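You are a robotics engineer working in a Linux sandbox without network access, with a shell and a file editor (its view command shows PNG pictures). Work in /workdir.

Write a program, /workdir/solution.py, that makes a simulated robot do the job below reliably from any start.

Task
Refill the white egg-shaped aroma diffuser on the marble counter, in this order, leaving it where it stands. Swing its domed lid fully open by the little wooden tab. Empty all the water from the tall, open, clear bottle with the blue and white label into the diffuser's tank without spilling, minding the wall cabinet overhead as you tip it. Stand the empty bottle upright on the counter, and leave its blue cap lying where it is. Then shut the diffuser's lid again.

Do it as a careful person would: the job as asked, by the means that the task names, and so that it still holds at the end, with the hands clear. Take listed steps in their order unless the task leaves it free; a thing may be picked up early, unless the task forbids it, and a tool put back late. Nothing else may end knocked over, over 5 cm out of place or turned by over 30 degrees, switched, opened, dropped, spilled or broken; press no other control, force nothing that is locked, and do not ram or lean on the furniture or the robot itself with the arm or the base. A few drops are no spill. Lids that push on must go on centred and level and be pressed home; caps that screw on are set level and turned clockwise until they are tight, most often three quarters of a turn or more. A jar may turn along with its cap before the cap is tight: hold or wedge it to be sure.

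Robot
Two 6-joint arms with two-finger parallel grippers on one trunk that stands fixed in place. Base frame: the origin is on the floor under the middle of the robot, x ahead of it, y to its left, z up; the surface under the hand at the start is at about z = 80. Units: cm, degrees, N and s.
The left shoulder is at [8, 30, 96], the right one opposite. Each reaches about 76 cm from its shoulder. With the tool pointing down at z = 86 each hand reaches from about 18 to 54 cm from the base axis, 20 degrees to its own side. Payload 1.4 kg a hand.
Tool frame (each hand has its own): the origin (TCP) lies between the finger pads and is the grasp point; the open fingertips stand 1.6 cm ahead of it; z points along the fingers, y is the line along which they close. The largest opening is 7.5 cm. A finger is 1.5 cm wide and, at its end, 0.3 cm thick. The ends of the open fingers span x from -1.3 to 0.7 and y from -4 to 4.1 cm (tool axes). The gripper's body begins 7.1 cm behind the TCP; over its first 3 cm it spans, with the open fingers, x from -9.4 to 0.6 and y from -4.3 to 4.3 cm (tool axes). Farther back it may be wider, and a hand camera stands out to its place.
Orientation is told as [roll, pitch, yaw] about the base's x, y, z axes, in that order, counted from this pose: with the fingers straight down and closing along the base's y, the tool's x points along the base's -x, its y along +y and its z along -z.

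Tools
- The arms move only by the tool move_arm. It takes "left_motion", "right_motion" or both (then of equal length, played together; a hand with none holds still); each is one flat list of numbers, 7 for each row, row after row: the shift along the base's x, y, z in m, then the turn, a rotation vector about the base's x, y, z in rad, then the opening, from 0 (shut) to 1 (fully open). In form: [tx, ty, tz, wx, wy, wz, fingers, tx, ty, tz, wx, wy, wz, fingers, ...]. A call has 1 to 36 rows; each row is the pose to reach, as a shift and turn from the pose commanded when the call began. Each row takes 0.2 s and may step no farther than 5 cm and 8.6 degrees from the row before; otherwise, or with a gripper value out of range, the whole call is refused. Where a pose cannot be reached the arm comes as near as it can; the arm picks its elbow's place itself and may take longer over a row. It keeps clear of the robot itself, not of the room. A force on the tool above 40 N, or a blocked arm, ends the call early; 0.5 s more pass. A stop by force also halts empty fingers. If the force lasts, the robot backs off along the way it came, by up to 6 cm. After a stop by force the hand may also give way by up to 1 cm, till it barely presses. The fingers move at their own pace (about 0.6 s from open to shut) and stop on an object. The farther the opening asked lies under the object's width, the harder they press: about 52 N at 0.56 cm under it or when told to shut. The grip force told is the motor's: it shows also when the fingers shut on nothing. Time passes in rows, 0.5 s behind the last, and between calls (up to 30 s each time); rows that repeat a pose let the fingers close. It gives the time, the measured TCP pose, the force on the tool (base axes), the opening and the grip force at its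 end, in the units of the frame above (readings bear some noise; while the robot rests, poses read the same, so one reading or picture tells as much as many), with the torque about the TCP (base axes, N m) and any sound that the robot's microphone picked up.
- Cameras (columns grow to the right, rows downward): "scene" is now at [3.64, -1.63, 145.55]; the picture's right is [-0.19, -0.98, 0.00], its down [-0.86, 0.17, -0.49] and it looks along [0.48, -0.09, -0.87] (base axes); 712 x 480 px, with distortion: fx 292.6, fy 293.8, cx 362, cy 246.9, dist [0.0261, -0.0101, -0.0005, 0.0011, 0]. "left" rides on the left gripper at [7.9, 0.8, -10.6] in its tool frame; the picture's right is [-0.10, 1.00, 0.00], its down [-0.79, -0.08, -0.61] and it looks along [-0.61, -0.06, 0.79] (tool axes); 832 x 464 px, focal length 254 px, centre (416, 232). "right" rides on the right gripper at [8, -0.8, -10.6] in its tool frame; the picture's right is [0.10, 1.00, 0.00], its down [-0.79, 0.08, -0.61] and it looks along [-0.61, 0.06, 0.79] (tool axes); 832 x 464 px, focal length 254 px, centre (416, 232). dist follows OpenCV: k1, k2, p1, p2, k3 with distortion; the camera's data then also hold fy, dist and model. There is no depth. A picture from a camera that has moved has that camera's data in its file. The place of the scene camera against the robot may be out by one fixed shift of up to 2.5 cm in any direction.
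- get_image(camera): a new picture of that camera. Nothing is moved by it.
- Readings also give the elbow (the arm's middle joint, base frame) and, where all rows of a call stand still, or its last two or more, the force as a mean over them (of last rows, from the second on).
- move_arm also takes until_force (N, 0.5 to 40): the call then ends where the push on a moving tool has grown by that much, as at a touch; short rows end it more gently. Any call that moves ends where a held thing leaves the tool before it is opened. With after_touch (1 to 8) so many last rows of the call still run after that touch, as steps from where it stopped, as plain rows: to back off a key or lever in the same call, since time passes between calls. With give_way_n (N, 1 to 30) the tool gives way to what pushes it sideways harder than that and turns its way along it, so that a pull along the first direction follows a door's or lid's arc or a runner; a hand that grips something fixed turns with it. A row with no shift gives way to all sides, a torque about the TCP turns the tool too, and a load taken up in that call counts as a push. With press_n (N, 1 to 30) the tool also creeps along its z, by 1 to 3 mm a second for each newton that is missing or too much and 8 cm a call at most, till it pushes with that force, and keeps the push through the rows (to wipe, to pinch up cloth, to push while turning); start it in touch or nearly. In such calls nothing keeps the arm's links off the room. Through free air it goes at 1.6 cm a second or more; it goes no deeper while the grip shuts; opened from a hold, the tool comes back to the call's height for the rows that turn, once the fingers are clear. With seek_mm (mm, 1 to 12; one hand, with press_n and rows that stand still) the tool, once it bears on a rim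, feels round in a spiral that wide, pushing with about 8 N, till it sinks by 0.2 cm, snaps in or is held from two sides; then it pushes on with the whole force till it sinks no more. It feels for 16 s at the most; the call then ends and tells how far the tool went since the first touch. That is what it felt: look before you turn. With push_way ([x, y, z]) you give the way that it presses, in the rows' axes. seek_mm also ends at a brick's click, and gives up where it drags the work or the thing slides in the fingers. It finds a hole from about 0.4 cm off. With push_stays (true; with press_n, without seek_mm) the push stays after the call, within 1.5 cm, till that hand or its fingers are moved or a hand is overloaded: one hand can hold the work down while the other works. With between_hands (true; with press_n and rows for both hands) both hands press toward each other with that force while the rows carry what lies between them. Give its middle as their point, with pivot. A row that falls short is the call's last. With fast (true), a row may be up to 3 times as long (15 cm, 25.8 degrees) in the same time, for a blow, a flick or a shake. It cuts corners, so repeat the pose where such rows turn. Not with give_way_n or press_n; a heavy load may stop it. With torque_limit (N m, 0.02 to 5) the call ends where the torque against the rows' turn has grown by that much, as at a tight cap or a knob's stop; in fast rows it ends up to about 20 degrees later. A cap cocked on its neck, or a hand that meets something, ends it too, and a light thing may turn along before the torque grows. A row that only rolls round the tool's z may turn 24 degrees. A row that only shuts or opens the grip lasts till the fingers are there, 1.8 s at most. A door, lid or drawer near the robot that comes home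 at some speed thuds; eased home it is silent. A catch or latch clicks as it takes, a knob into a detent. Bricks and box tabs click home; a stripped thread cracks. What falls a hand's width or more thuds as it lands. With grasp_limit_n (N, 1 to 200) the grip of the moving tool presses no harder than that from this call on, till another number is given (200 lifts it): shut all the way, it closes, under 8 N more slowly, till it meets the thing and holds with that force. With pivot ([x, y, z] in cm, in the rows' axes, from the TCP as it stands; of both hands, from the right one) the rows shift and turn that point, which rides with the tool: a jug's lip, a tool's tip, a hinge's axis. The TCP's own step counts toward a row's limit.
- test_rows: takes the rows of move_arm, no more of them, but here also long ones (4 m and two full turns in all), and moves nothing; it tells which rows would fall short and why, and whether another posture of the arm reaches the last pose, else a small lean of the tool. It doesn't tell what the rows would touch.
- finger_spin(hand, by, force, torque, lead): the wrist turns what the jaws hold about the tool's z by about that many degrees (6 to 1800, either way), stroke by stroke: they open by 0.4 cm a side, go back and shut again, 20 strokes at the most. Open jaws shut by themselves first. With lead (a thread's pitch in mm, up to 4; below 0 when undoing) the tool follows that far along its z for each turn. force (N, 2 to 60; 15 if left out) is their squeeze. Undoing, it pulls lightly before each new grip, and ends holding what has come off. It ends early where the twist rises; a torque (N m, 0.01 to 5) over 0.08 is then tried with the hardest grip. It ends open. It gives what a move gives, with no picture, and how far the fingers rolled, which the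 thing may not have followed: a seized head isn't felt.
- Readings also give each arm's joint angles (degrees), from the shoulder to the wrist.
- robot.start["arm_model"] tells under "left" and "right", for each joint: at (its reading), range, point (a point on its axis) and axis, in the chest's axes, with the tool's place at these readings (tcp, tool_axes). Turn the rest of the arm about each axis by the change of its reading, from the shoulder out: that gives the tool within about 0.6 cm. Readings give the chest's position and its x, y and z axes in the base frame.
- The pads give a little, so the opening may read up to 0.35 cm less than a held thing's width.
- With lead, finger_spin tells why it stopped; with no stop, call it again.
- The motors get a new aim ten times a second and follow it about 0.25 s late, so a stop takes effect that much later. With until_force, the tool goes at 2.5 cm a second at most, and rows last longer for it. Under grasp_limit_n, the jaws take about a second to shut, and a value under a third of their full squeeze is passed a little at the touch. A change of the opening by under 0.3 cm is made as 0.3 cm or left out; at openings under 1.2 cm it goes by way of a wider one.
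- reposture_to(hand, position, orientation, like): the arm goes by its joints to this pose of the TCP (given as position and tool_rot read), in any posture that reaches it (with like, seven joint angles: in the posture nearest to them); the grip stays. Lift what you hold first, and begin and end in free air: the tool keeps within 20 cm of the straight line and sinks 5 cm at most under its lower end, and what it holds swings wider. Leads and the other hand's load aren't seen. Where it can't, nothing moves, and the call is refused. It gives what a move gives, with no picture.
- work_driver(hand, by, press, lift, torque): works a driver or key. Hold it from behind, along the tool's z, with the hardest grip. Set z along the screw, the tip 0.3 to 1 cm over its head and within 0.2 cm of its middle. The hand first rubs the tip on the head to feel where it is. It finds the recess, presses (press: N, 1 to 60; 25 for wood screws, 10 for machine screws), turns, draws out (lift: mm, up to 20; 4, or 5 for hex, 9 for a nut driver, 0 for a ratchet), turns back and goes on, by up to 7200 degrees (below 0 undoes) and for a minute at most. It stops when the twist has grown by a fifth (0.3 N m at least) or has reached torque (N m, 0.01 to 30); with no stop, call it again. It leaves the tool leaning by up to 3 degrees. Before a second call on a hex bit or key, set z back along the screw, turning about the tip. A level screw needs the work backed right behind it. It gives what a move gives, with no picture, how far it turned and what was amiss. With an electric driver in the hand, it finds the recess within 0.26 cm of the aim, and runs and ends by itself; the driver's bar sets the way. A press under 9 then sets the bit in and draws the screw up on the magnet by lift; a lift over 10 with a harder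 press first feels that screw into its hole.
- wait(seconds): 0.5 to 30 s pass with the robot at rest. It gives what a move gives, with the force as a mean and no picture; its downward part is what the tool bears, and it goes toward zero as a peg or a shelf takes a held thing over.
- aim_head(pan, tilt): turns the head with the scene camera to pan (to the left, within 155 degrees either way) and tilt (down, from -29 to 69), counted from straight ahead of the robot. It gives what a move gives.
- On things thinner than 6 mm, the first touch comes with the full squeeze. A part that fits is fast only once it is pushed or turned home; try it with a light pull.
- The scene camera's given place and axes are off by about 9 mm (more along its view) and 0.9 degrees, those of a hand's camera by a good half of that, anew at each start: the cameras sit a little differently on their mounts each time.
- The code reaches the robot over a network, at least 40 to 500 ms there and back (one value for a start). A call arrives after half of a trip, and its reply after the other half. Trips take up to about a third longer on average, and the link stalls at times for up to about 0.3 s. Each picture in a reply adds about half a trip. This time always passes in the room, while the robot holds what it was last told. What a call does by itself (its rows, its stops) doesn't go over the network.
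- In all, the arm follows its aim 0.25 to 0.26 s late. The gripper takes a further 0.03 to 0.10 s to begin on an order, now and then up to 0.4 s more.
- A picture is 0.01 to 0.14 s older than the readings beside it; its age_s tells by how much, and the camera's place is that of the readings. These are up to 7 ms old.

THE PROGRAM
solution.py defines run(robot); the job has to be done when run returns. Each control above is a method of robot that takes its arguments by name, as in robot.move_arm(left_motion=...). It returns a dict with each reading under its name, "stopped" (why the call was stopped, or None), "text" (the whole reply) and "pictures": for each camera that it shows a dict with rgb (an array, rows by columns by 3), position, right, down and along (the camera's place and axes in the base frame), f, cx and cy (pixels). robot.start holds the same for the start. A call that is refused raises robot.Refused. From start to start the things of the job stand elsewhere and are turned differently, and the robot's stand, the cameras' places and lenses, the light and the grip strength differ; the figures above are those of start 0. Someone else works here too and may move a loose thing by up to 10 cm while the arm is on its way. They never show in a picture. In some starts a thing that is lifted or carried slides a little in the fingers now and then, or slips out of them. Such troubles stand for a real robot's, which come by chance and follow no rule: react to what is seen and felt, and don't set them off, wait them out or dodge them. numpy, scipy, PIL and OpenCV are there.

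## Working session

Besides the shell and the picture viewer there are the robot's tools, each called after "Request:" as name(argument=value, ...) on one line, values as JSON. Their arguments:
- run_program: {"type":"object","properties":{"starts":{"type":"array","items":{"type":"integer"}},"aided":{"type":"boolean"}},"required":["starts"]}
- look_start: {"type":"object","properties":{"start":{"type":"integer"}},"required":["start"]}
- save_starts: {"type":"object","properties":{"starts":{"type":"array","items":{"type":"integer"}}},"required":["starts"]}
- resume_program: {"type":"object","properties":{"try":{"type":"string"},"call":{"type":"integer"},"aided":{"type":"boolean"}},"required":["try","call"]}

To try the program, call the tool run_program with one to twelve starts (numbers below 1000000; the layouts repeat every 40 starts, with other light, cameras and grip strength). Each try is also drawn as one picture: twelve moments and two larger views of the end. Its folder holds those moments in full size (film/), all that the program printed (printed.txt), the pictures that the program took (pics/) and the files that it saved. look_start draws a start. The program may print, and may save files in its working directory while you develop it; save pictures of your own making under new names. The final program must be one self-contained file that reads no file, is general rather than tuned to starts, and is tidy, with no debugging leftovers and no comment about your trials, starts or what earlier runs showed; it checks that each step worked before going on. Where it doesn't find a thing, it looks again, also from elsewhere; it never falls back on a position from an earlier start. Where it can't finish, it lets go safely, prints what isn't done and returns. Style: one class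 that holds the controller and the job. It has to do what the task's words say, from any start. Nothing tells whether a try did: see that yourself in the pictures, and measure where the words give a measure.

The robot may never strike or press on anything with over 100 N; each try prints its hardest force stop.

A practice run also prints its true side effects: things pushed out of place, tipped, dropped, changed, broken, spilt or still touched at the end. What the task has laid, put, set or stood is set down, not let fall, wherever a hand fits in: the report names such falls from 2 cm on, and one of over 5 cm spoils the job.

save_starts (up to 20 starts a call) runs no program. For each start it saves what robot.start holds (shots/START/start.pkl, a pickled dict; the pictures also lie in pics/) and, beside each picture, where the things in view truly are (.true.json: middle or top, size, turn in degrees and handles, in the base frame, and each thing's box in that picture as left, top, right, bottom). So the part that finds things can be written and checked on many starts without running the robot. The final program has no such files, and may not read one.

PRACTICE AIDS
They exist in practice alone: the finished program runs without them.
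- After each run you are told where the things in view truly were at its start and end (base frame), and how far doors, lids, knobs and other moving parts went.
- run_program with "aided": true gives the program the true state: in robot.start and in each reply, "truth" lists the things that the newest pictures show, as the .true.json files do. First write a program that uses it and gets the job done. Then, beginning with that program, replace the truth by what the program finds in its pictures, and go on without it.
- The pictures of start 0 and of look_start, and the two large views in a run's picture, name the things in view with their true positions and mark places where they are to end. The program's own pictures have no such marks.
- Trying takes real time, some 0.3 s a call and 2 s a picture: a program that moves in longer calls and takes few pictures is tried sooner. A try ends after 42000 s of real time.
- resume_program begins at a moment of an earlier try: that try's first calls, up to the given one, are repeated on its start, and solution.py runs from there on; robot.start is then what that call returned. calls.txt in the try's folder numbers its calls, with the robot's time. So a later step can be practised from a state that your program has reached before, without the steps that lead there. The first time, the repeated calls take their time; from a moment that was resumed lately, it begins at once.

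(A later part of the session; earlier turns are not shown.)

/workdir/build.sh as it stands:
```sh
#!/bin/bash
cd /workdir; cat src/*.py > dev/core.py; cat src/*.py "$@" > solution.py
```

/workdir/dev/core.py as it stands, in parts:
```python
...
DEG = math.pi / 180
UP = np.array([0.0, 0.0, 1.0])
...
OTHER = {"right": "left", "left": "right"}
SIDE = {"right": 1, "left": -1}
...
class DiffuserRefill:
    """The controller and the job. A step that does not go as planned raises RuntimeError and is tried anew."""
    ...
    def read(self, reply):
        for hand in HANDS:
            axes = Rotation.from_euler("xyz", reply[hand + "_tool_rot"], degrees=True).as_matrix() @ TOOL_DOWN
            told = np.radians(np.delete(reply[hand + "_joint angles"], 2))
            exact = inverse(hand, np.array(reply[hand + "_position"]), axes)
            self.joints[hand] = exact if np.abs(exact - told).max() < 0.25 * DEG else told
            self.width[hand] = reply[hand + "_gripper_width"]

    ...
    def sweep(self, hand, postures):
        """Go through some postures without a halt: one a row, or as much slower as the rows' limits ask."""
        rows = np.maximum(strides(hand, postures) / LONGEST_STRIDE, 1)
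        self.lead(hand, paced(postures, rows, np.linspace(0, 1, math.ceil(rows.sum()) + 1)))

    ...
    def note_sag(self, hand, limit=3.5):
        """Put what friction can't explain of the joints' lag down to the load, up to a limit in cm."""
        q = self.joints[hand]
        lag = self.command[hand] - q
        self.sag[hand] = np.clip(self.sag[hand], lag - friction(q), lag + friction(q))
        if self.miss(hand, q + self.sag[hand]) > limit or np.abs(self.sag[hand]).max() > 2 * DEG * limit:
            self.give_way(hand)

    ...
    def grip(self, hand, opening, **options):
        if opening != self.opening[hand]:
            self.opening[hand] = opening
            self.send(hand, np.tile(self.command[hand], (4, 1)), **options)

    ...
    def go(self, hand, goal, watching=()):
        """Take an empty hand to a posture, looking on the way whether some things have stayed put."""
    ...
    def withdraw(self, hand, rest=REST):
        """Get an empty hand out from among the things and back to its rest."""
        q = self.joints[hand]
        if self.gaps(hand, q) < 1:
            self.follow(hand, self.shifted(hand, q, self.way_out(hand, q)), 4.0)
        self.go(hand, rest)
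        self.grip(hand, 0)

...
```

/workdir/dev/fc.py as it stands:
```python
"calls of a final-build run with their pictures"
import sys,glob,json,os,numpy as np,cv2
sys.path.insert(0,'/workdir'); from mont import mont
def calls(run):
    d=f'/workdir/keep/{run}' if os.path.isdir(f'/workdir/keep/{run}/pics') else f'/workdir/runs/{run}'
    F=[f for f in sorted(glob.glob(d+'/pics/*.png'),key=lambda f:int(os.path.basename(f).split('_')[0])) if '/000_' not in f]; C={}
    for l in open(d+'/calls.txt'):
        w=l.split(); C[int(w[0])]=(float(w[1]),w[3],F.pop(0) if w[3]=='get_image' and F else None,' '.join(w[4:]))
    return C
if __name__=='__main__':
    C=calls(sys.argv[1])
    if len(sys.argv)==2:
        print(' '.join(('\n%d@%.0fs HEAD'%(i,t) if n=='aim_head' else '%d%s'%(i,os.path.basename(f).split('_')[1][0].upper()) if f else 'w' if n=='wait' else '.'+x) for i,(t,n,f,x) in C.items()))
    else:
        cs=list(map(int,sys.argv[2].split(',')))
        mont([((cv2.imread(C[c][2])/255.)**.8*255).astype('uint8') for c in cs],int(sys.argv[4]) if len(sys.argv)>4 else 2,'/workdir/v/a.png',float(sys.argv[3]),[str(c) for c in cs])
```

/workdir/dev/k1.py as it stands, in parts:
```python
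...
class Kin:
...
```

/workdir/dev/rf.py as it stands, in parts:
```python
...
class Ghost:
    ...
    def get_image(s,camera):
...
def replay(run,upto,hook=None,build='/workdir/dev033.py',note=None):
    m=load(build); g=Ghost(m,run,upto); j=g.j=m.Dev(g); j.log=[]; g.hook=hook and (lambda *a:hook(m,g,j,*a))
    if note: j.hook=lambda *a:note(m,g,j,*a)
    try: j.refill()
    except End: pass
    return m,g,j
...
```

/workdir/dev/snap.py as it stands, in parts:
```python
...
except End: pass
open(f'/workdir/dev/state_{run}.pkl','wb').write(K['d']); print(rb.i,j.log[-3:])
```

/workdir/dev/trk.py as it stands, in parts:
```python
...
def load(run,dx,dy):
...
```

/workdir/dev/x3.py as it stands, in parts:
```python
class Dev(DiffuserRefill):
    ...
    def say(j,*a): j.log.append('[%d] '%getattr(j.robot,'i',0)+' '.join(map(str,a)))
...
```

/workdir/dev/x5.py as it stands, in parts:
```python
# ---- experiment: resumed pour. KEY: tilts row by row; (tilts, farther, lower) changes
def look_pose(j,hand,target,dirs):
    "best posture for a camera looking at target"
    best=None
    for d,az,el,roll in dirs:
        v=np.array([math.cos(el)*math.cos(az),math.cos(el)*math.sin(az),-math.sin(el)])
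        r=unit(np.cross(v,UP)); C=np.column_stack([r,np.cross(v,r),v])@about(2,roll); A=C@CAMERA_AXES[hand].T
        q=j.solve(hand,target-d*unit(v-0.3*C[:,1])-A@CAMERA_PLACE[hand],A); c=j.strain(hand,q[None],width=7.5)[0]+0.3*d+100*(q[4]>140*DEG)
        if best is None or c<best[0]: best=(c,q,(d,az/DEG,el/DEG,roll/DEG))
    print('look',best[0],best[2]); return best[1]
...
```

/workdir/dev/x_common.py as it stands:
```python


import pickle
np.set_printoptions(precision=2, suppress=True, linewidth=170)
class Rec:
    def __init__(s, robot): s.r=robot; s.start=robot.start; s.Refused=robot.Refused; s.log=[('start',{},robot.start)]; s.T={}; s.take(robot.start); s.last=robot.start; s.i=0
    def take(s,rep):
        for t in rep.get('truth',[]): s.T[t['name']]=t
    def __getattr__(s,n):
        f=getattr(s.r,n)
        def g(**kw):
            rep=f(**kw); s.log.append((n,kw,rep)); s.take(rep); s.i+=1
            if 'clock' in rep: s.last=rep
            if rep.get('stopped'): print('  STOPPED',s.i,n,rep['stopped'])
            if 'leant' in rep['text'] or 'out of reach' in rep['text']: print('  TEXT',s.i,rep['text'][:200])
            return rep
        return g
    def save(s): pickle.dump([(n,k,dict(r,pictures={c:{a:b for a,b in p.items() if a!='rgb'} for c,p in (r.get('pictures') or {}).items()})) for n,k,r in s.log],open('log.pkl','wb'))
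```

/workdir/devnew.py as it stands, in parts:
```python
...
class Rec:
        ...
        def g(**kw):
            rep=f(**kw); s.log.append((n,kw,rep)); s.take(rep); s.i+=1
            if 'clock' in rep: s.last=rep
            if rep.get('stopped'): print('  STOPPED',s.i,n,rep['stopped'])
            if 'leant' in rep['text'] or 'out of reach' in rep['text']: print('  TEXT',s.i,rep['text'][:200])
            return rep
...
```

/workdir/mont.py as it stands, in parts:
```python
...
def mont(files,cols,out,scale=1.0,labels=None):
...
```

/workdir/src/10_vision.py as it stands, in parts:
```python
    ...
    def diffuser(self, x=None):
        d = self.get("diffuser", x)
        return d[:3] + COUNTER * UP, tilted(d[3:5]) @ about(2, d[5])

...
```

View /workdir/v/a.png

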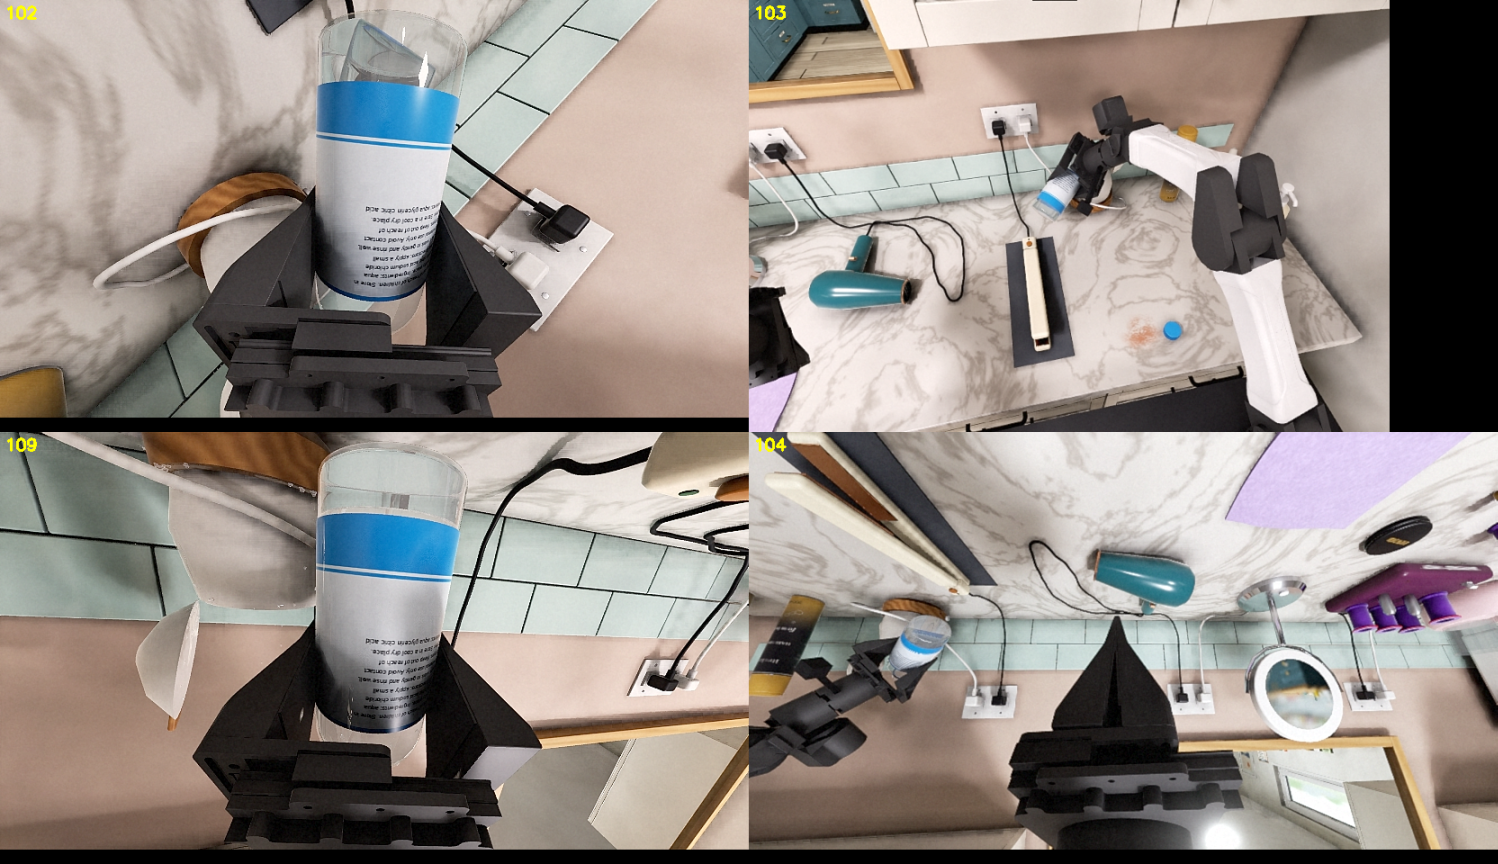

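```bash
cd /workdir/dev && cat > sn2.py <<'E'
"ghost snapshot before the sweep"
from rf import *
import pickle
run=sys.argv[1]; K={}
def note(m,g,j,tag,*a):
    if tag=='plan': K['plan']=a[0]
    if tag=='pour' and abs(a[1]-68)<.1:
        j.note_sag(a[0])
        pickle.dump(dict({k:v for k,v in vars(j).items() if k not in('robot','log','hook')},plan=K['plan']),open(f'/workdir/dev/state_{run}.pkl','wb')); print(run,g.i,j.log[-6:]); raise End
replay(run,1e9,note=note)
E
ls state_*; (time python sn2.py 033_start121) 2>&1 | tail -5 & (python sn2.py 033_start131 2>&1 | tail -3); wait
```

```text
state_015_start8.pkl
state_021_start33.pkl
state_023_start15.pkl
state_029_start81.pkl
state_029_start82.pkl
state_029_start87.pkl
Setback: the bottle sits differently in the fingers.
Setback: the bottle can't be poured as it is held.
Setback: the fingertips came off the lid.
Setback: the fingertips came off the lid.

real	1m55.287s
user	2m5.334s
sys	0m0.327s
```

```bash
cd /workdir/dev && (python rf.py 033_start121 105 85 | tail -22 | cut -c1-260) & (cd /workdir/dev; python rf.py 033_start131 106 85 | tail -22| cut -c1-260 > /tmp/o131); wait; cat /tmp/o131; cat ro2.py; ls -t | head -12
```

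```text
[85] close in r 0 lid /99 D / [ 68.7 -17. ] B / [ 47.7 -13.9  89.4] 0 w 7.5 miss [0.  0.1 0.1] sag0.0 
[88] track right bottle 42/49 
[91] track right bottle 41/47 
[91]    D [ 68.69 -17.    -0.1    0.19   0.07  74.02] mountR [-0.26 -0.12  0.51 -0.08 -0.33  0.07] jR [ 0.1  0.6 -0.1 -0.4  1.5 -2.8] lag {'r': [-0.1, 0.4, -0.2]}
[91] lifted r 0 lid /99 D / [ 68.7 -17. ] B / [ 47.6 -13.6  93.1] 2 w 6.6  sag0.0 
[92] track right bottle 44/50 
[92] plan  3.0 [[10.0, -40.0, 0.0, 0.0], [-2.5, -50.0, 0.3, 0.0], [-7.8, -50.0, 0.3, 0.0], [-12.2, -50.0, 1.1, 0.0], [-17.2, -50.0, 4.0, -0.2]]
[94] track right bottle 40/48 
[95] track right diffuser 107/141 
[97] track right bottle 41/49 
[98] track scene diffuser 9/12 NO
[99] track left diffuser 14/24 NO
[100] track right diffuser 81/105 
[100] SETBACK the right arm was held back on its way
[102] track right bottle 32/40 
[102] plan  3.8 [[-10.0, -30.0, 0.0, 0.0], [0.0, -50.0, 0.0, 0.0], [-10.0, -50.0, 0.0, -0.8], [-10.0, -50.0, 1.0, 0.0], [-20.0, -50.0, 4.0, 0.0]]
[102] REUSED 102
[102] track right bottle 31/39 
[102] REUSED 102
[102] track right diffuser 18/59 NO
[103] track scene diffuser 11/22 NO
[104] track left diffuser 13/23 NO
[85] track right bottle 63/86 
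[85]    D [ 66.58 -13.97  -0.12  -0.38  -1.    36.87] mountR [-0.05 -0.14 -0.02  0.07 -0.03 -0.02] jR [-0.8  0.9 -0.6 -0.9 -3.  -0.5] lag {'r': [0.1, 0.1, -0.1]}
[85] close in r 0 lid /103 D / [ 66.6 -14. ] B / [36.6 -1.  89.4] 0 w 7.5 miss [ 0.2  0.1 -0.1] sag0.0 
[87] track right bottle 46/63 
[87]    D [ 66.57 -13.98  -0.12  -0.38  -1.    36.86] mountR [-0.05 -0.14 -0.02  0.07 -0.01 -0.02] jR [-0.8  0.9 -0.7 -0.8 -3.  -0.5] lag {'r': [0.1, 0.1, 0.1]}
[87] close in r 0 lid /103 D / [ 66.6 -14. ] B / [36.6 -1.  89.4] 0 w 7.5 miss [0.1 0.1 0.1] sag0.0 
[90] track right bottle 40/48 
[93] track right bottle 43/50 
[93]    D [ 66.58 -13.97  -0.12  -0.38  -1.01  36.88] mountR [-0.05 -0.14 -0.01  0.07 -0.02 -0.02] jR [-0.8  1.  -0.6 -0.8 -3.1 -0.5] lag {'r': [0.5, -0.1, -0.0]}
[93] lifted r 0 lid /103 D / [ 66.6 -14. ] B / [37.1 -1.1 93.2] 0 w 6.6  sag0.0 
[94] track right bottle 41/48 
[94] plan  4.9 [[-20.0, -30.0, 1.0, 0.0], [-40.0, -40.0, 0.2, 0.0], [-46.7, -40.0, 0.2, -0.1], [-40.0, -40.0, 1.0, -0.5], [-30.0, -40.0, 3.7, 0.1]]
[96] track right bottle 43/53 
[97] track right diffuser 84/92 
[99] track right bottle 43/55 
[100] track scene diffuser 17/17 NO
[101] track left diffuser 50/55 
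[101]    D [ 66.42 -14.01  -0.1   -0.65  -0.38  37.31] mountR [-0.03 -0.16 -0.01  0.01 -0.1  -0.07] jR [-0.8  1.3 -0.6 -1.1 -2.9 -0.4] lag {'r': [0.1, -0.2, -1.7]}
[101] pour r 44 lid /104 D / [ 66.4 -14. ] B / [61.3 -3.6 95.5] 44 w 6.6 miss [0. 0. 0.] sag0.5 
[104] track right bottle 40/52 
[105] track scene diffuser 20/22 
[105] SETBACK the right arm was held back on its way
dev
devnew.py
keep
dev033.py
solution_033.py
src_033
runs
solution.py
final.sh
src_032
src_029cat: ro2.py: No such file or directory
```

```bash
cd /workdir && grep -h " pour " runs/029_*/notes.txt | grep -v " 44 " | sed 's/lid.*w 6/w 6/' | paste - - ; python - <<'E'
import pickle
L=pickle.load(open('/workdir/runs/029_start91/log.pkl','rb'))
for t in L[0][2]['truth']:
    if 'bottle' in t['name'] or 'diffuser' in t['name']: print(t)
W=[i for i,(n,k,r) in enumerate(L) if n=='wait' and k['seconds']>1]
print(L[W[0]-1][2]['text']); print(L[W[0]][2]['text'])
E
grep -h "plan  " runs/029_*/notes.txt; ls dev/*.py | tr '\n' ' '
```

```text
[163] pour r 68 w 6.37 miss [ 0.  -0.1  0.1] sag0.8 	[165] pour r 127 w 6.34 miss [0.1 0.1 0.6] sag0.9 
[99] pour r 68 w 6.49 miss [ 0.2 -0.1  0.1] sag0.8 	[101] pour r 127 w 6.44 miss [-0.2  0.1  0.5] sag0.8 
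[114] pour r 68 w 6.49 miss [-0.1  0.2  0.1] sag0.7 	[116] pour r 127 w 6.46 miss [ 0.2 -0.1 -0.1] sag1.0 
[107] pour r 68 w 6.41 miss [-0.  -0.2 -0.1] sag1.0 	[109] pour r 127 w 6.38 miss [ 0.1 -0.1  1.1] sag1.6 
[107] pour r 68 w 6.32 miss [-0.2 -0.1  0.1] sag0.9 	[109] pour r 127 w 6.29 miss [-0.1 -0.1  0.5] sag1.0 
[104] pour l 68 w 6.5 miss [ 0.1 -0.   0.2] sag1.5 	[106] pour l 127 w 6.47 miss [ 0.1 -0.   0.9] sag1.0 
[102] pour r 68 w 6.43 miss [-0.   0.3 -0.2] sag1.3 	[104] pour r 127 w 6.4 miss [-0.   0.1  1.2] sag1.3 
[101] pour r 68 w 6.38 miss [ 0.1  0.1 -0. ] sag1.4 	[103] pour r 127 w 6.35 miss [-0.4 -0.3  0.8] sag1.5 
[101] pour r 68 w 6.52 miss [ 0.1 -0.1 -0. ] sag1.2 	[103] pour r 127 w 6.48 miss [-0.2  0.1  0.4] sag1.2 
[113] pour r 68 w 6.32 miss [ 0.  -0.2 -0.2] sag1.2 	[115] pour r 127 w 6.32 miss [0.1 0.1 0.8] sag1.2 
[105] pour r 68 w 6.48 miss [ 0.1 -0.1  0.1] sag1.1 	[107] pour r 127 w 6.43 miss [0.3 0.  0.7] sag1.0 
[106] pour r 68 w 6.44 miss [ 0.2 -0.1  0.3] sag1.4 	[108] pour r 127 w 6.4 miss [-0.2 -0.1  0.7] sag1.1 
{'name': 'aroma diffuser lid', 'centre': [65.9, -13.8, 92.0], 'handles': [[70.2, -10.7, 91.5]], 'moves': 'turns', 'axis': [0.59, -0.81, 0.0], 'pivot': [61.9, -16.7, 91.1], 'now': -0.0, 'shut_open': [0.0, 105.0]}
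{'name': 'distilled water bottle', 'centre': [36.1, -1.0, 89.4], 'size': [6.8, 6.8, 18.8], 'yaw': 8.0, 'tilt': 0, 'foot_top_z': [80.0, 98.8]}
{'name': 'aroma diffuser', 'centre': [65.8, -13.9, 85.5], 'size': [12.4, 12.4, 11.0], 'yaw': 126.0, 'tilt': 0, 'foot_top_z': [80.0, 91.0]}
{'name': 'body lotion bottle', 'centre': [45.0, -41.5, 88.7], 'size': [6.8, 4.8, 17.4], 'yaw': -100.0, 'tilt': 0, 'foot_top_z': [80.0, 97.4]}
{'name': 'body lotion bottle pump', 'centre': [44.2, -41.4, 99.7], 'moves': 'slides', 'axis': [0.0, 0.0, -1.0], 'now': -0.0, 'shut_open': [0.0, 1.4]}
{'name': 'distilled water bottle cap', 'centre': [28.0, -15.0, 80.8], 'size': [3.4, 3.4, 1.6], 'yaw': 90.0, 'tilt': 0, 'foot_top_z': [80.0, 81.6]}
clock: 149.7
left_position: [26.27, 31.24, 104.03]
left_tool_rot: [-0.3, -35.2, 4.2]
left_contact_force: [0.7, 0.4, 1.3]
left_torque: [0.03, -0.07, -0.02]
left_gripper_width: 0.0
left_grasp_force: 42.2
left_joint angles: [-3.5, -36.1, 0.0, 119.3, 61.7, 90.1, 0.5]
left_elbow: [-7.51, 29.21, 117.3]
right_position: [64.21, -5.05, 106.68]
right_tool_rot: [62.5, 48.9, -43.5]
right_contact_force: [-11.3, -1.0, -2.7]
right_torque: [-0.03, -0.08, -0.1]
right_gripper_width: 6.32
right_grasp_force: 15.6
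right_joint angles: [8.7, 54.6, 0.0, 46.9, 20.5, 35.0, 115.3]
right_elbow: [29.2, -26.48, 111.32]
right joints allow a turn about the tool's z of: [0.0, -30.0]
chest position: [-0.0, 0.01, 96.01]
chest axes: [[1.0, 0.0, 0.0], [0.0, 1.0, 0.0], [0.0, 0.0, 1.0]]
head pan, tilt: [-11.9, 50.1]
clock: 153.3
left_position: [26.27, 31.24, 104.03]
left_tool_rot: [-0.3, -35.2, 4.2]
left_contact_force: [1.2, -0.7, 2.1]
left_mean force: [1.14, -0.65, 1.7]
left_torque: [0.01, -0.04, -0.05]
left_gripper_width: 0.0
left_grasp_force: 42.9
left_joint angles: [-3.5, -36.1, 0.0, 119.3, 61.7, 90.1, 0.5]
left_elbow: [-7.51, 29.21, 117.3]
right_position: [64.22, -5.04, 106.69]
right_tool_rot: [62.5, 48.9, -43.5]
right_contact_force: [-7.5, -0.2, -1.9]
right_mean force: [-7.57, -0.27, -1.45]
right_torque: [-0.02, -0.07, 0.0]
right_gripper_width: 6.32
right_grasp_force: 16.8
right_joint angles: [8.7, 54.5, 0.0, 46.9, 20.5, 35.0, 115.3]
right_elbow: [29.2, -26.48, 111.32]
chest position: [-0.0, 0.01, 96.01]
chest axes: [[1.0, 0.0, 0.0], [0.0, 1.0, 0.0], [0.0, 0.0, 1.0]]
head pan, tilt: [-11.9, 50.1]
[153] plan  2.5 [[50.0, 20.0, 0.0, 0.0], [68.3, 40.0, 0.0, 0.0], [70.0, 40.0, 0.0, 0.0], [70.0, 40.0, 0.2, 0.1], [61.7, 40.0, 2.3, 0.0]]
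[88] plan  3.3 [[30.0, 30.0, 0.0, 0.0], [30.0, 38.3, 0.0, 0.0], [28.3, 41.7, 0.2, 0.0], [21.7, 48.3, 1.0, 0.0], [11.7, 58.3, 4.0, -0.8]]
[100] plan  3.1 [[-10.0, -50.0, 1.0, 0.0], [-20.0, -50.0, 0.0, 0.0], [-20.0, -50.0, 0.0, 0.0], [-20.0, -50.0, 1.0, 0.0], [-10.0, -50.0, 4.0, -0.8]]
[94] plan  6.8 [[-10.0, -40.0, 1.0, 0.0], [-39.4, -40.3, 1.4, 0.2], [-37.2, -40.3, 1.4, 0.2], [-29.7, -42.5, 2.4, 0.8], [-12.5, -49.7, 5.4, 1.6]]
[93] plan  3.1 [[10.0, -50.0, 0.0, 0.0], [0.0, -50.0, 0.3, 0.0], [-2.8, -50.0, 0.3, -0.0], [-10.0, -50.0, 1.1, -0.2], [-17.2, -50.0, 4.0, -0.4]]
[92] plan  1.0 [[-30.0, 50.0, 0.0, 0.0], [-30.0, 56.0, 0.1, 0.0], [-30.0, 57.8, 0.3, 0.0], [-30.0, 59.0, 0.7, 0.0], [-30.0, 59.9, 1.5, 0.0]]
[93] plan  2.1 [[30.0, 40.0, 0.0, 0.8], [39.9, 49.2, 0.0, 0.2], [44.9, 50.8, 0.1, 0.1], [45.6, 53.2, 0.5, 0.3], [36.6, 59.1, 2.5, 0.9]]
[89] plan  2.3 [[-10.0, 60.0, 0.0, 0.0], [-5.9, 64.0, 0.5, 0.6], [-6.0, 66.0, 0.5, 0.7], [-5.9, 67.8, 0.7, 0.8], [-3.5, 69.6, 1.9, 0.9]]
[90] plan  2.1 [[20.0, 50.0, 0.0, 0.0], [38.5, 50.1, 0.1, 0.0], [44.2, 50.4, 0.2, 0.0], [46.4, 51.4, 0.6, 0.0], [38.1, 56.4, 2.6, 0.4]]
[100] plan  5.6 [[-10.0, -30.0, 1.0, -1.6], [-30.0, -46.5, 0.8, 0.0], [-30.0, -46.5, 1.2, 0.1], [-29.4, -43.5, 2.3, 0.3], [-20.0, -47.1, 4.5, 1.3]]
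[93] plan  0.3 [[-20.0, -40.0, 0.0, 0.0], [-20.0, -40.0, 0.0, 0.0], [-20.0, -40.0, 0.0, 0.0], [-20.0, -40.0, 0.1, 0.0], [-20.0, -40.0, 0.4, 0.0]]
[93] plan  2.6 [[10.0, 50.0, 0.0, 0.8], [13.5, 53.2, 0.3, 0.8], [12.4, 56.8, 0.2, 0.8], [10.9, 59.1, 0.5, 0.8], [13.3, 60.0, 2.3, 1.1]]
dev/a1.py dev/a2.py dev/an.py dev/b.py dev/brush.py dev/c1.py dev/c2.py dev/c3.py dev/core.py dev/cr.py dev/d1.py dev/dc.py dev/ds.py dev/ds2.py dev/e1.py dev/e2.py dev/e3.py dev/e4.py dev/e40.py dev/e41.py dev/e42.py dev/e5.py dev/e6.py dev/e7.py dev/e8.py dev/ed.py dev/f1.py dev/f2.py dev/f3.py dev/fc.py dev/g1.py dev/g10.py dev/g11.py dev/g2.py dev/g3.py dev/g4.py dev/g5.py dev/g6.py dev/g7.py dev/g8.py dev/g9.py dev/im.py dev/jq.py dev/jumps.py dev/k1.py dev/key.py dev/kin.py dev/lg.py dev/lint.py dev/lv.py dev/lv2.py dev/m1.py dev/m2.py dev/n.py dev/o1.py dev/o2.py dev/o3.py dev/o4.py dev/off.py dev/p1.py dev/p2.py dev/p3.py dev/p4.py dev/p5.py dev/pv.py dev/q1.py dev/q2.py dev/q3.py dev/q4.py dev/q5.py dev/q6.py dev/q7.py dev/r1.py dev/r2.py dev/rep.py dev/rf.py dev/ro.py dev/ro2.py dev/s1.py dev/s2.py dev/smoke.py dev/sn2.py dev/snap.py dev/t1.py dev/t2.py dev/t3.py dev/t4.py dev/t5.py dev/t6.py dev/t7.py dev/t8.py dev/trk.py dev/w1.py dev/w2.py dev/w3.py dev/w4.py dev/w5.py dev/w6.py dev/why.py dev/x1.py dev/x2.py dev/x3.py dev/x4.py dev/x5.py dev/x6.py dev/x_common.py 
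```

```bash
cd /workdir/dev && cat > fl.py <<'E'
from fc import *
ims=[];lab=[]
for run in sys.argv[1:]:
    C=calls(run); W=[i for i in C if C[i][1]=='wait' and C[i][0]-C[i-1][0]>2.5]
    i=W[0] if '121' not in run else 106
    while not C[i][2]: i-=1
    while C[i-1][2]: i-=1
    im=cv2.imread(C[i][2])[0:230,300:560]; ims.append(im); lab.append(run[-3:]+' %d'%i)
mont(ims,4,'/workdir/v/a.png',1.45,lab)
E
python fl.py $(for i in $(seq 120 131); do echo 033_start$i; done)
```

```text
(no output)
```

View /workdir/v/a.png

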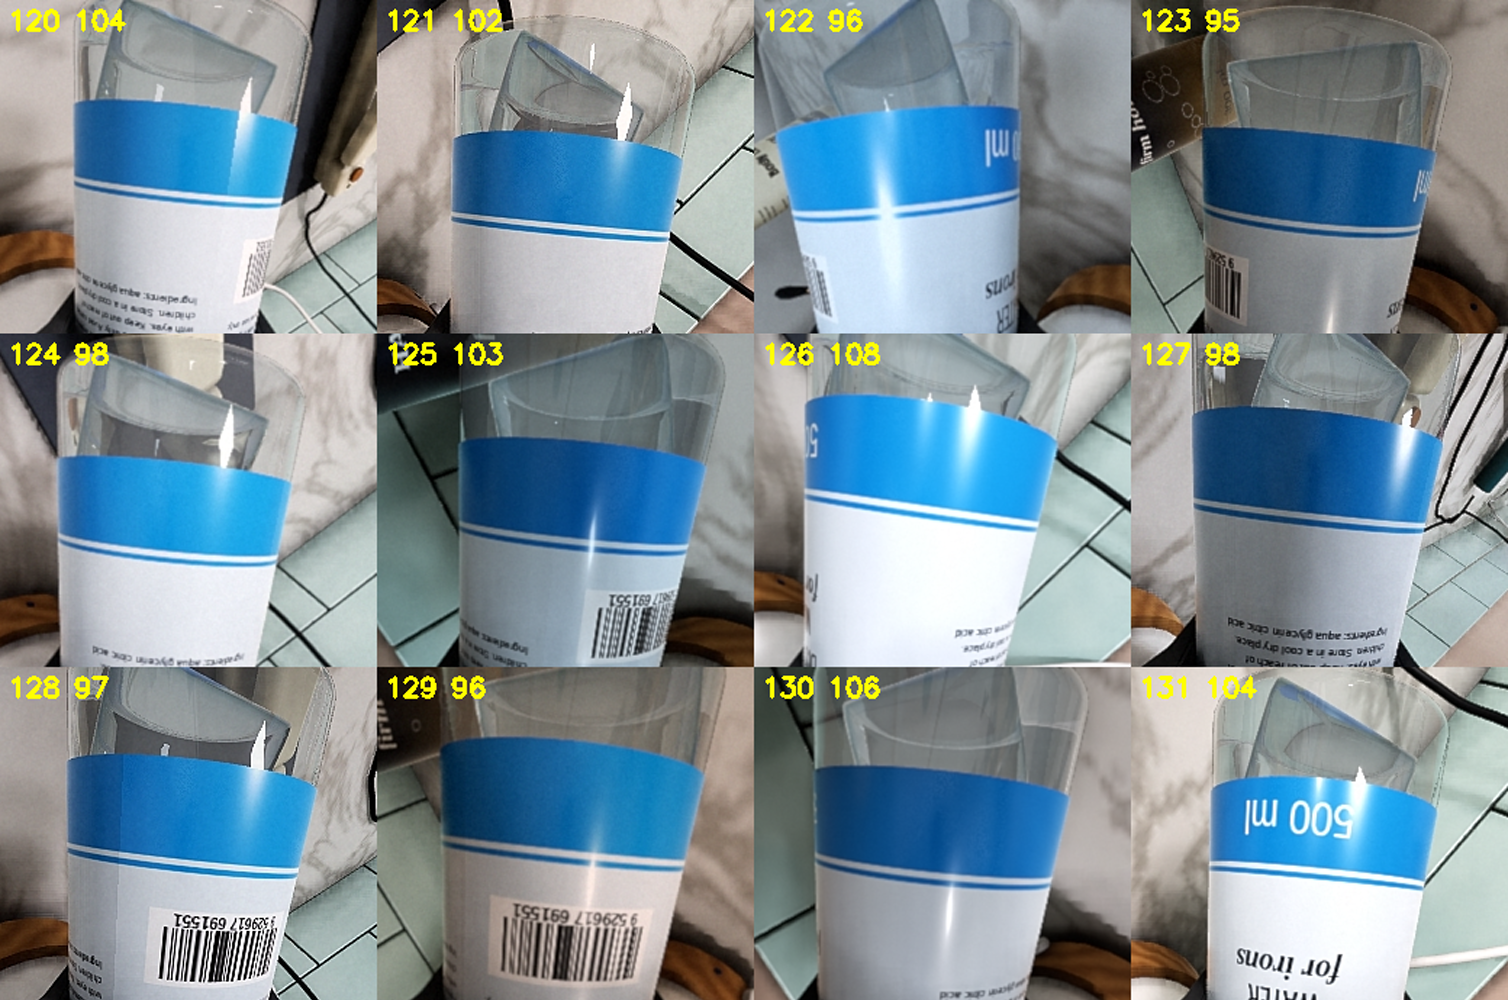

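```bash
cd /workdir && python - <<'E'
x5=open('dev/x5.py').read()
look=x5[x5.index('def look_pose'):x5.index('def run')]
open('dev/x7.py','w').write(look+'''
def watched_sweep(j,h,P):
    rb=j.robot; o=OTHER[h]
    if j.diffuser()[0][0]>64:
        try:
            j.grip(o,7.5); j.go(o,look_pose(j,o,j.diffuser()[0]+10*UP,[(d,az*DEG*SIDE[h],el*DEG,r*DEG) for d in (26,29,32) for az in range(-50,-19,5) for el in (15,25,35) for r in range(-180,180,20)]))
        except RuntimeError as e: print('no watch',e)
    for c in (o,'scene'): rb.get_image(camera=c)
    j.say('SWEEP')
    try:
        DiffuserRefill.sweep(j,h,P[:10])
    finally:
        print(rb.last['text'])
        for c in (o,o,h,'scene'): rb.get_image(camera=c)
        j.note('pour',h,107,P[9])
    DiffuserRefill.sweep(j,h,P[10:])
    for c in (o,'scene'): rb.get_image(camera=c)
Dev.sweep=watched_sweep
''')
E
./build.sh dev/x_common.py dev/x3.py dev/x7.py && python -c "import solution" && cat dev/k1.py
```

```text
"the job's flow on an ideal arm with ideal eyes"
from off import *
import io,contextlib
class Kin:
    Refused=type('Refused',(Exception,),{})
    def __init__(s,j): s.j=j; s.q={h:REST.copy() for h in HANDS}; s.w={h:0 for h in HANDS}; s.t=0; s.gap={}; s.step=''
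    def rep(s):
        r=dict(stopped=None,text='')
        for h in HANDS:
            a=forward(h,s.q[h]); r.update({h+'_position':a.tcp,h+'_tool_rot':Rotation.from_matrix(a.axes@TOOL_DOWN).as_euler('xyz',degrees=True),h+'_joint angles':np.insert(s.q[h]/DEG,2,0),h+'_gripper_width':s.w[h],h+'_contact_force':[0,0,0]})
        return r
    def wait(s,**k): return s.rep()
    aim_head=wait
    def move_arm(s,**k):
        h='left' if 'left_motion' in k else 'right'; R=np.reshape(k[h+'_motion'],(-1,7)); a=forward(h,s.j.command[h]); s.t+=.2*len(R)+.8
        Z=np.vstack([np.zeros(7),R]); M=turn(Z[:,3:6])
        if np.linalg.norm(np.diff(Z[:,:3],axis=0),axis=1).max()>.05 or np.linalg.norm(turn_vector(M[1:]@M[:-1].transpose(0,2,1)),axis=1).max()>8.6*DEG: raise s.Refused('step too long')
        for q in inverse(h,a.tcp+100*R[:,:3],turn(R[:,3:6])@a.axes):
            s.q[h]=np.clip(s.q[h],q-friction(q),q+friction(q)); j=s.j
            c,r=j.spheres(forward(h,s.q[h]),6.8 if j.holder==h else 7.5*R[-1,6],j.bottle_in_hand() if j.holder==h else None)
            import inspect; st=[f.f_code.co_name for f in iter(lambda f=[inspect.currentframe()]:(f.__setitem__(0,f[0].f_back),f[0])[1],None)]
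            where='/'.join(n[:5] for n in st[::-1] if n in('draw_back','survey','open_lid','shut_lid','take_bottle','pour','stand_bottle','go','carry','close_in','push'))
            G=dict(clut=j.from_clutter(c)-r,wall=j.get('wall')[0]+.8-c[:,0]-r,cnt=c[:,2]-80-r+1.9*(np.arange(len(r))>45))
            if not j.holder: G['BOT']=(j.from_bottle(c)-r)+9*((np.arange(len(r))<31)&('take_' in where and 'go' not in where or 'stand' in where))-.7
            if 'go' in where or 'carry' in where: G['dif']=j.from_diffuser(c)-r
            for n,g in G.items():
                if g.min()<s.gap.get(n,(0.1,))[0]: s.gap[n]=(g.min(),g.argmin(),where)
        s.w[h]=6.5 if 'grasp_limit_n' in k or s.j.holder==h else 7.5*R[-1,6]
        return s.rep()
for s in map(int,sys.argv[1:]):
    j,T=ideal(s); j.robot=Kin(j); t=time.process_time(); o=[]
    for h in HANDS: j.command[h]=REST.copy(); j.opening[h]=0
    j.view=lambda *a:None; j.track=j.search=j.search_lid=j.search_walls=j.map_clutter=lambda *a:True
    j.lid_follows=lambda a,w:(j.reset('lid',a,[1]),True)[1]
    j.note=lambda tag,*a:o.append('%s%s %.1f'%(getattr(a[0],'hand','p')[0],'%+d'%a[0].finger if getattr(a[0],'finger',0) else '',a[0].cost)) if tag=='plan' else o.append('moved %.0f'%np.linalg.norm(j.bottle()[0]-j.home)) if tag=='stood' else None
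    f=io.StringIO()
    with contextlib.redirect_stdout(f): j.refill()
    print(s,', '.join(o),'| %ds+%ds'%(j.robot.t,time.process_time()-t),' '.join('%s %.1f/%d %s'%(n,*v) for n,v in j.robot.gap.items()),f.getvalue().replace('The diffuser is refilled and shut, and the bottle stands on the counter.','OK').replace('\n',' '),flush=True)
```

```bash
cd /workdir && python - <<'E'
s=open('dev/x7.py').read()
s=s.replace("Dev.sweep=watched_sweep","""def wrapped(j,h,P):
    try: watched_sweep(j,h,P)
    finally: j.withdraw(OTHER[h])
Dev.sweep=wrapped""")
open('dev/x7.py','w').write(s)
k=open('dev/k1.py').read()
k=k.replace("for s in map(int","Kin.get_image=lambda s,**k:None; Kin.last={'text':''}\nclass Dev: pass\nexec(open('x7.py').read())\nfor s in map(int").replace("    f=io.StringIO()","    j.say=lambda *a:0; j.sweep=lambda h,P:wrapped(j,h,P)\n    f=io.StringIO()")
open('dev/k7.py','w').write(k)
E
./build.sh dev/x_common.py dev/x3.py dev/x7.py && cd dev && python k7.py 1 11 6
```

```text
Traceback (most recent call last):
  File "/workdir/dev/k7.py", line 41, in <module>
    with contextlib.redirect_stdout(f): j.refill()
                                        ~~~~~~~~^^
  File "/workdir/dev/core.py", line 1585, in refill
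    self.attempt(self.draw_back)
    ~~~~~~~~~~~~^^^^^^^^^^^^^^^^
  File "/workdir/dev/core.py", line 1598, in attempt
    step(*arguments)
    ~~~~^^^^^^^^^^^^
  File "/workdir/dev/core.py", line 1326, in draw_back
    self.search_fingers(self.view(hand, self.robot.start["pictures"].get(hand)))
                                        ^^^^^^^^^^^^^^^^
AttributeError: 'Kin' object has no attribute 'start'
```

```bash
cd /workdir/dev && sed -i "s/^class Kin:/class Kin:\n    start={'pictures':{}}/; s/j.track=j.search=/j.search_fingers=j.track=j.search=/" k1.py k7.py && python k7.py 1 11 6; grep -n "def search_fingers" -A28 ../src/10_vision.py; grep -n "def view" -A45 ../src/10_vision.py
```

```text
1 r-1 7.4, r 6.0, p 3.5, moved 4, r 0.9 | 173s+23s clut -0.6/49 pour cnt 0.1/46 stand look 10.05384557168662 (32, -40.0, 14.999999999999998, 80.0)  OK 
11 r+1 2.5, r 7.0, p 4.0, moved 0, r 0.8 | 189s+22s clut -0.0/48 pour cnt 0.1/46 stand look 111.1452918003671 (32, -20.0, 25.0, -59.99999999999999)  OK 
6 l 1.2, r 3.9, p 1.6, moved 4, r 0.7 | 158s+22s cnt 0.1/46 stand  OK 
519:    def search_fingers(self, view):
520-        """Learn how a hand's camera sits on its mount from where it shows the dark, open fingers."""
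521-        hand, model = view.camera, self.outlines(view, ("fingers",))
522-        normals, shifts = self.normals(view, model, self.state)[1], grid(*[np.linspace(-2, 2, 29)] * 3).reshape(-1, 3)
523-        world = self.placed(self.frames(view), model) - shifts[:, None] @ self.tool(hand)[1].T
524-        pixels = self.project(view, self.camera_pose(view), world)
525-        contrast = self.sample(view.light, pixels + 2.5 * normals) - self.sample(view.light, pixels - 2.5 * normals)
526-        best = np.argmax(np.clip(contrast, 0, 0.5).sum(1) - 0.5 * (shifts ** 2).sum(1))
527-        self.get(hand + " mount")[:3] += shifts[best]
528-        fit = self.fit(view, ())
529-        self.state, self.cov = fit.state, fit.cov
530-
531-    def search(self, view, name):
532-        """Search a picture for the diffuser or the bottle, and believe the find only if the outlines fit."""
533-        kept = self.state.copy(), self.cov.copy()
534-        if name == "bottle":
535-            self.reset("bottle", [*self.search_bottle(view), 0, 0, 0], BOTTLE_SPREAD)
536-        else:
537-            self.reset("diffuser", [*self.search_diffuser(view), 0, 0, 0, self.get("diffuser")[5]], DIFFUSER_SPREAD)
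538-            self.search_lid([view])
539-        fit = self.fit(view, (name,))
540-        self.note("search", view, name, fit)
541-        self.state, self.cov = (fit.state, fit.cov) if self.shows(fit, name) else kept
542-        return self.shows(fit, name)
543-
544-    # ------------------------------------------------------------------ mapping what else stands about
545-
546-    def covered(self, view, pose):
547-        """The pixels that the arms, the diffuser and the bottle fill."""
102:    def view(self, camera, picture=None):
103-        """A new picture, as channels in which light and colour cast are mere offsets."""
104-        picture = picture or self.robot.get_image(camera=camera)["pictures"][camera]
105-        for hand in {camera, self.holder} & set(HANDS):
106-            self.age_rest(hand)
107-        rgb = cv2.GaussianBlur(np.asarray(picture["rgb"], np.float32), (0, 0), 0.7)
108-        logs = np.log(rgb + 12)
109-        return SimpleNamespace(
110-            camera=camera, picture=picture, grey=rgb.mean(2), light=np.log(rgb.mean(2) + 12),
111-            warmth=logs[..., 0] - logs[..., 2], green=logs[..., 1] - logs[..., 0])
112-
113-    def camera_pose(self, view, x=None):
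114-        if view.camera == "scene":
115-            p, error = view.picture, self.get("head", x)
116-            return p["position"] + error[:3], np.column_stack([p["right"], p["down"], p["along"]]) @ turn(error[3:])
117-        tcp, axes = self.tool(view.camera, x)
118-        error = self.get(view.camera + " mount", x)
119-        return tcp + axes @ (CAMERA_PLACE[view.camera] + error[:3]), axes @ turn(error[3:]) @ CAMERA_AXES[view.camera]
120-
121-    @staticmethod
122-    def project(view, pose, points):
123-        p = view.picture
124-        local = (points - pose[0]) @ pose[1]
125-        depth = np.maximum(local[..., 2], 0.5)
126-        x, y = local[..., 0] / depth, local[..., 1] / depth
127-        if "dist" in p:
128-            k1, k2, p1, p2, k3 = p["dist"]
129-            rr = np.minimum(x * x + y * y, 3.0)
130-            gain = 1 + rr * (k1 + rr * (k2 + rr * k3))
131-            x, y = (x * gain + 2 * p1 * x * y + p2 * (rr + 2 * x * x),
132-                    y * gain + p1 * (rr + 2 * y * y) + 2 * p2 * x * y)
133-        return np.stack([p["f"] * x + p["cx"], p.get("fy", p["f"]) * y + p["cy"]], -1)
134-
135-    @staticmethod
136-    def sample(channel, pixels):
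137-        return map_coordinates(channel, [pixels[..., 1], pixels[..., 0]], order=1, mode="nearest")
138-
139-    @staticmethod
140-    def in_picture(view, pixels, border=3):
141-        rows, columns = view.grey.shape
142-        return ((pixels >= border) & (pixels < [columns - border, rows - border])).all(-1)
143-
144-    @staticmethod
145-    def depth_inside(corners, pixels):
146-        """How far pixels lie inside the convex hull of some corners."""
147-        hull = cv2.convexHull(np.clip(corners, -5000, 5000).astype(np.float32))[:, 0].astype(float)
```

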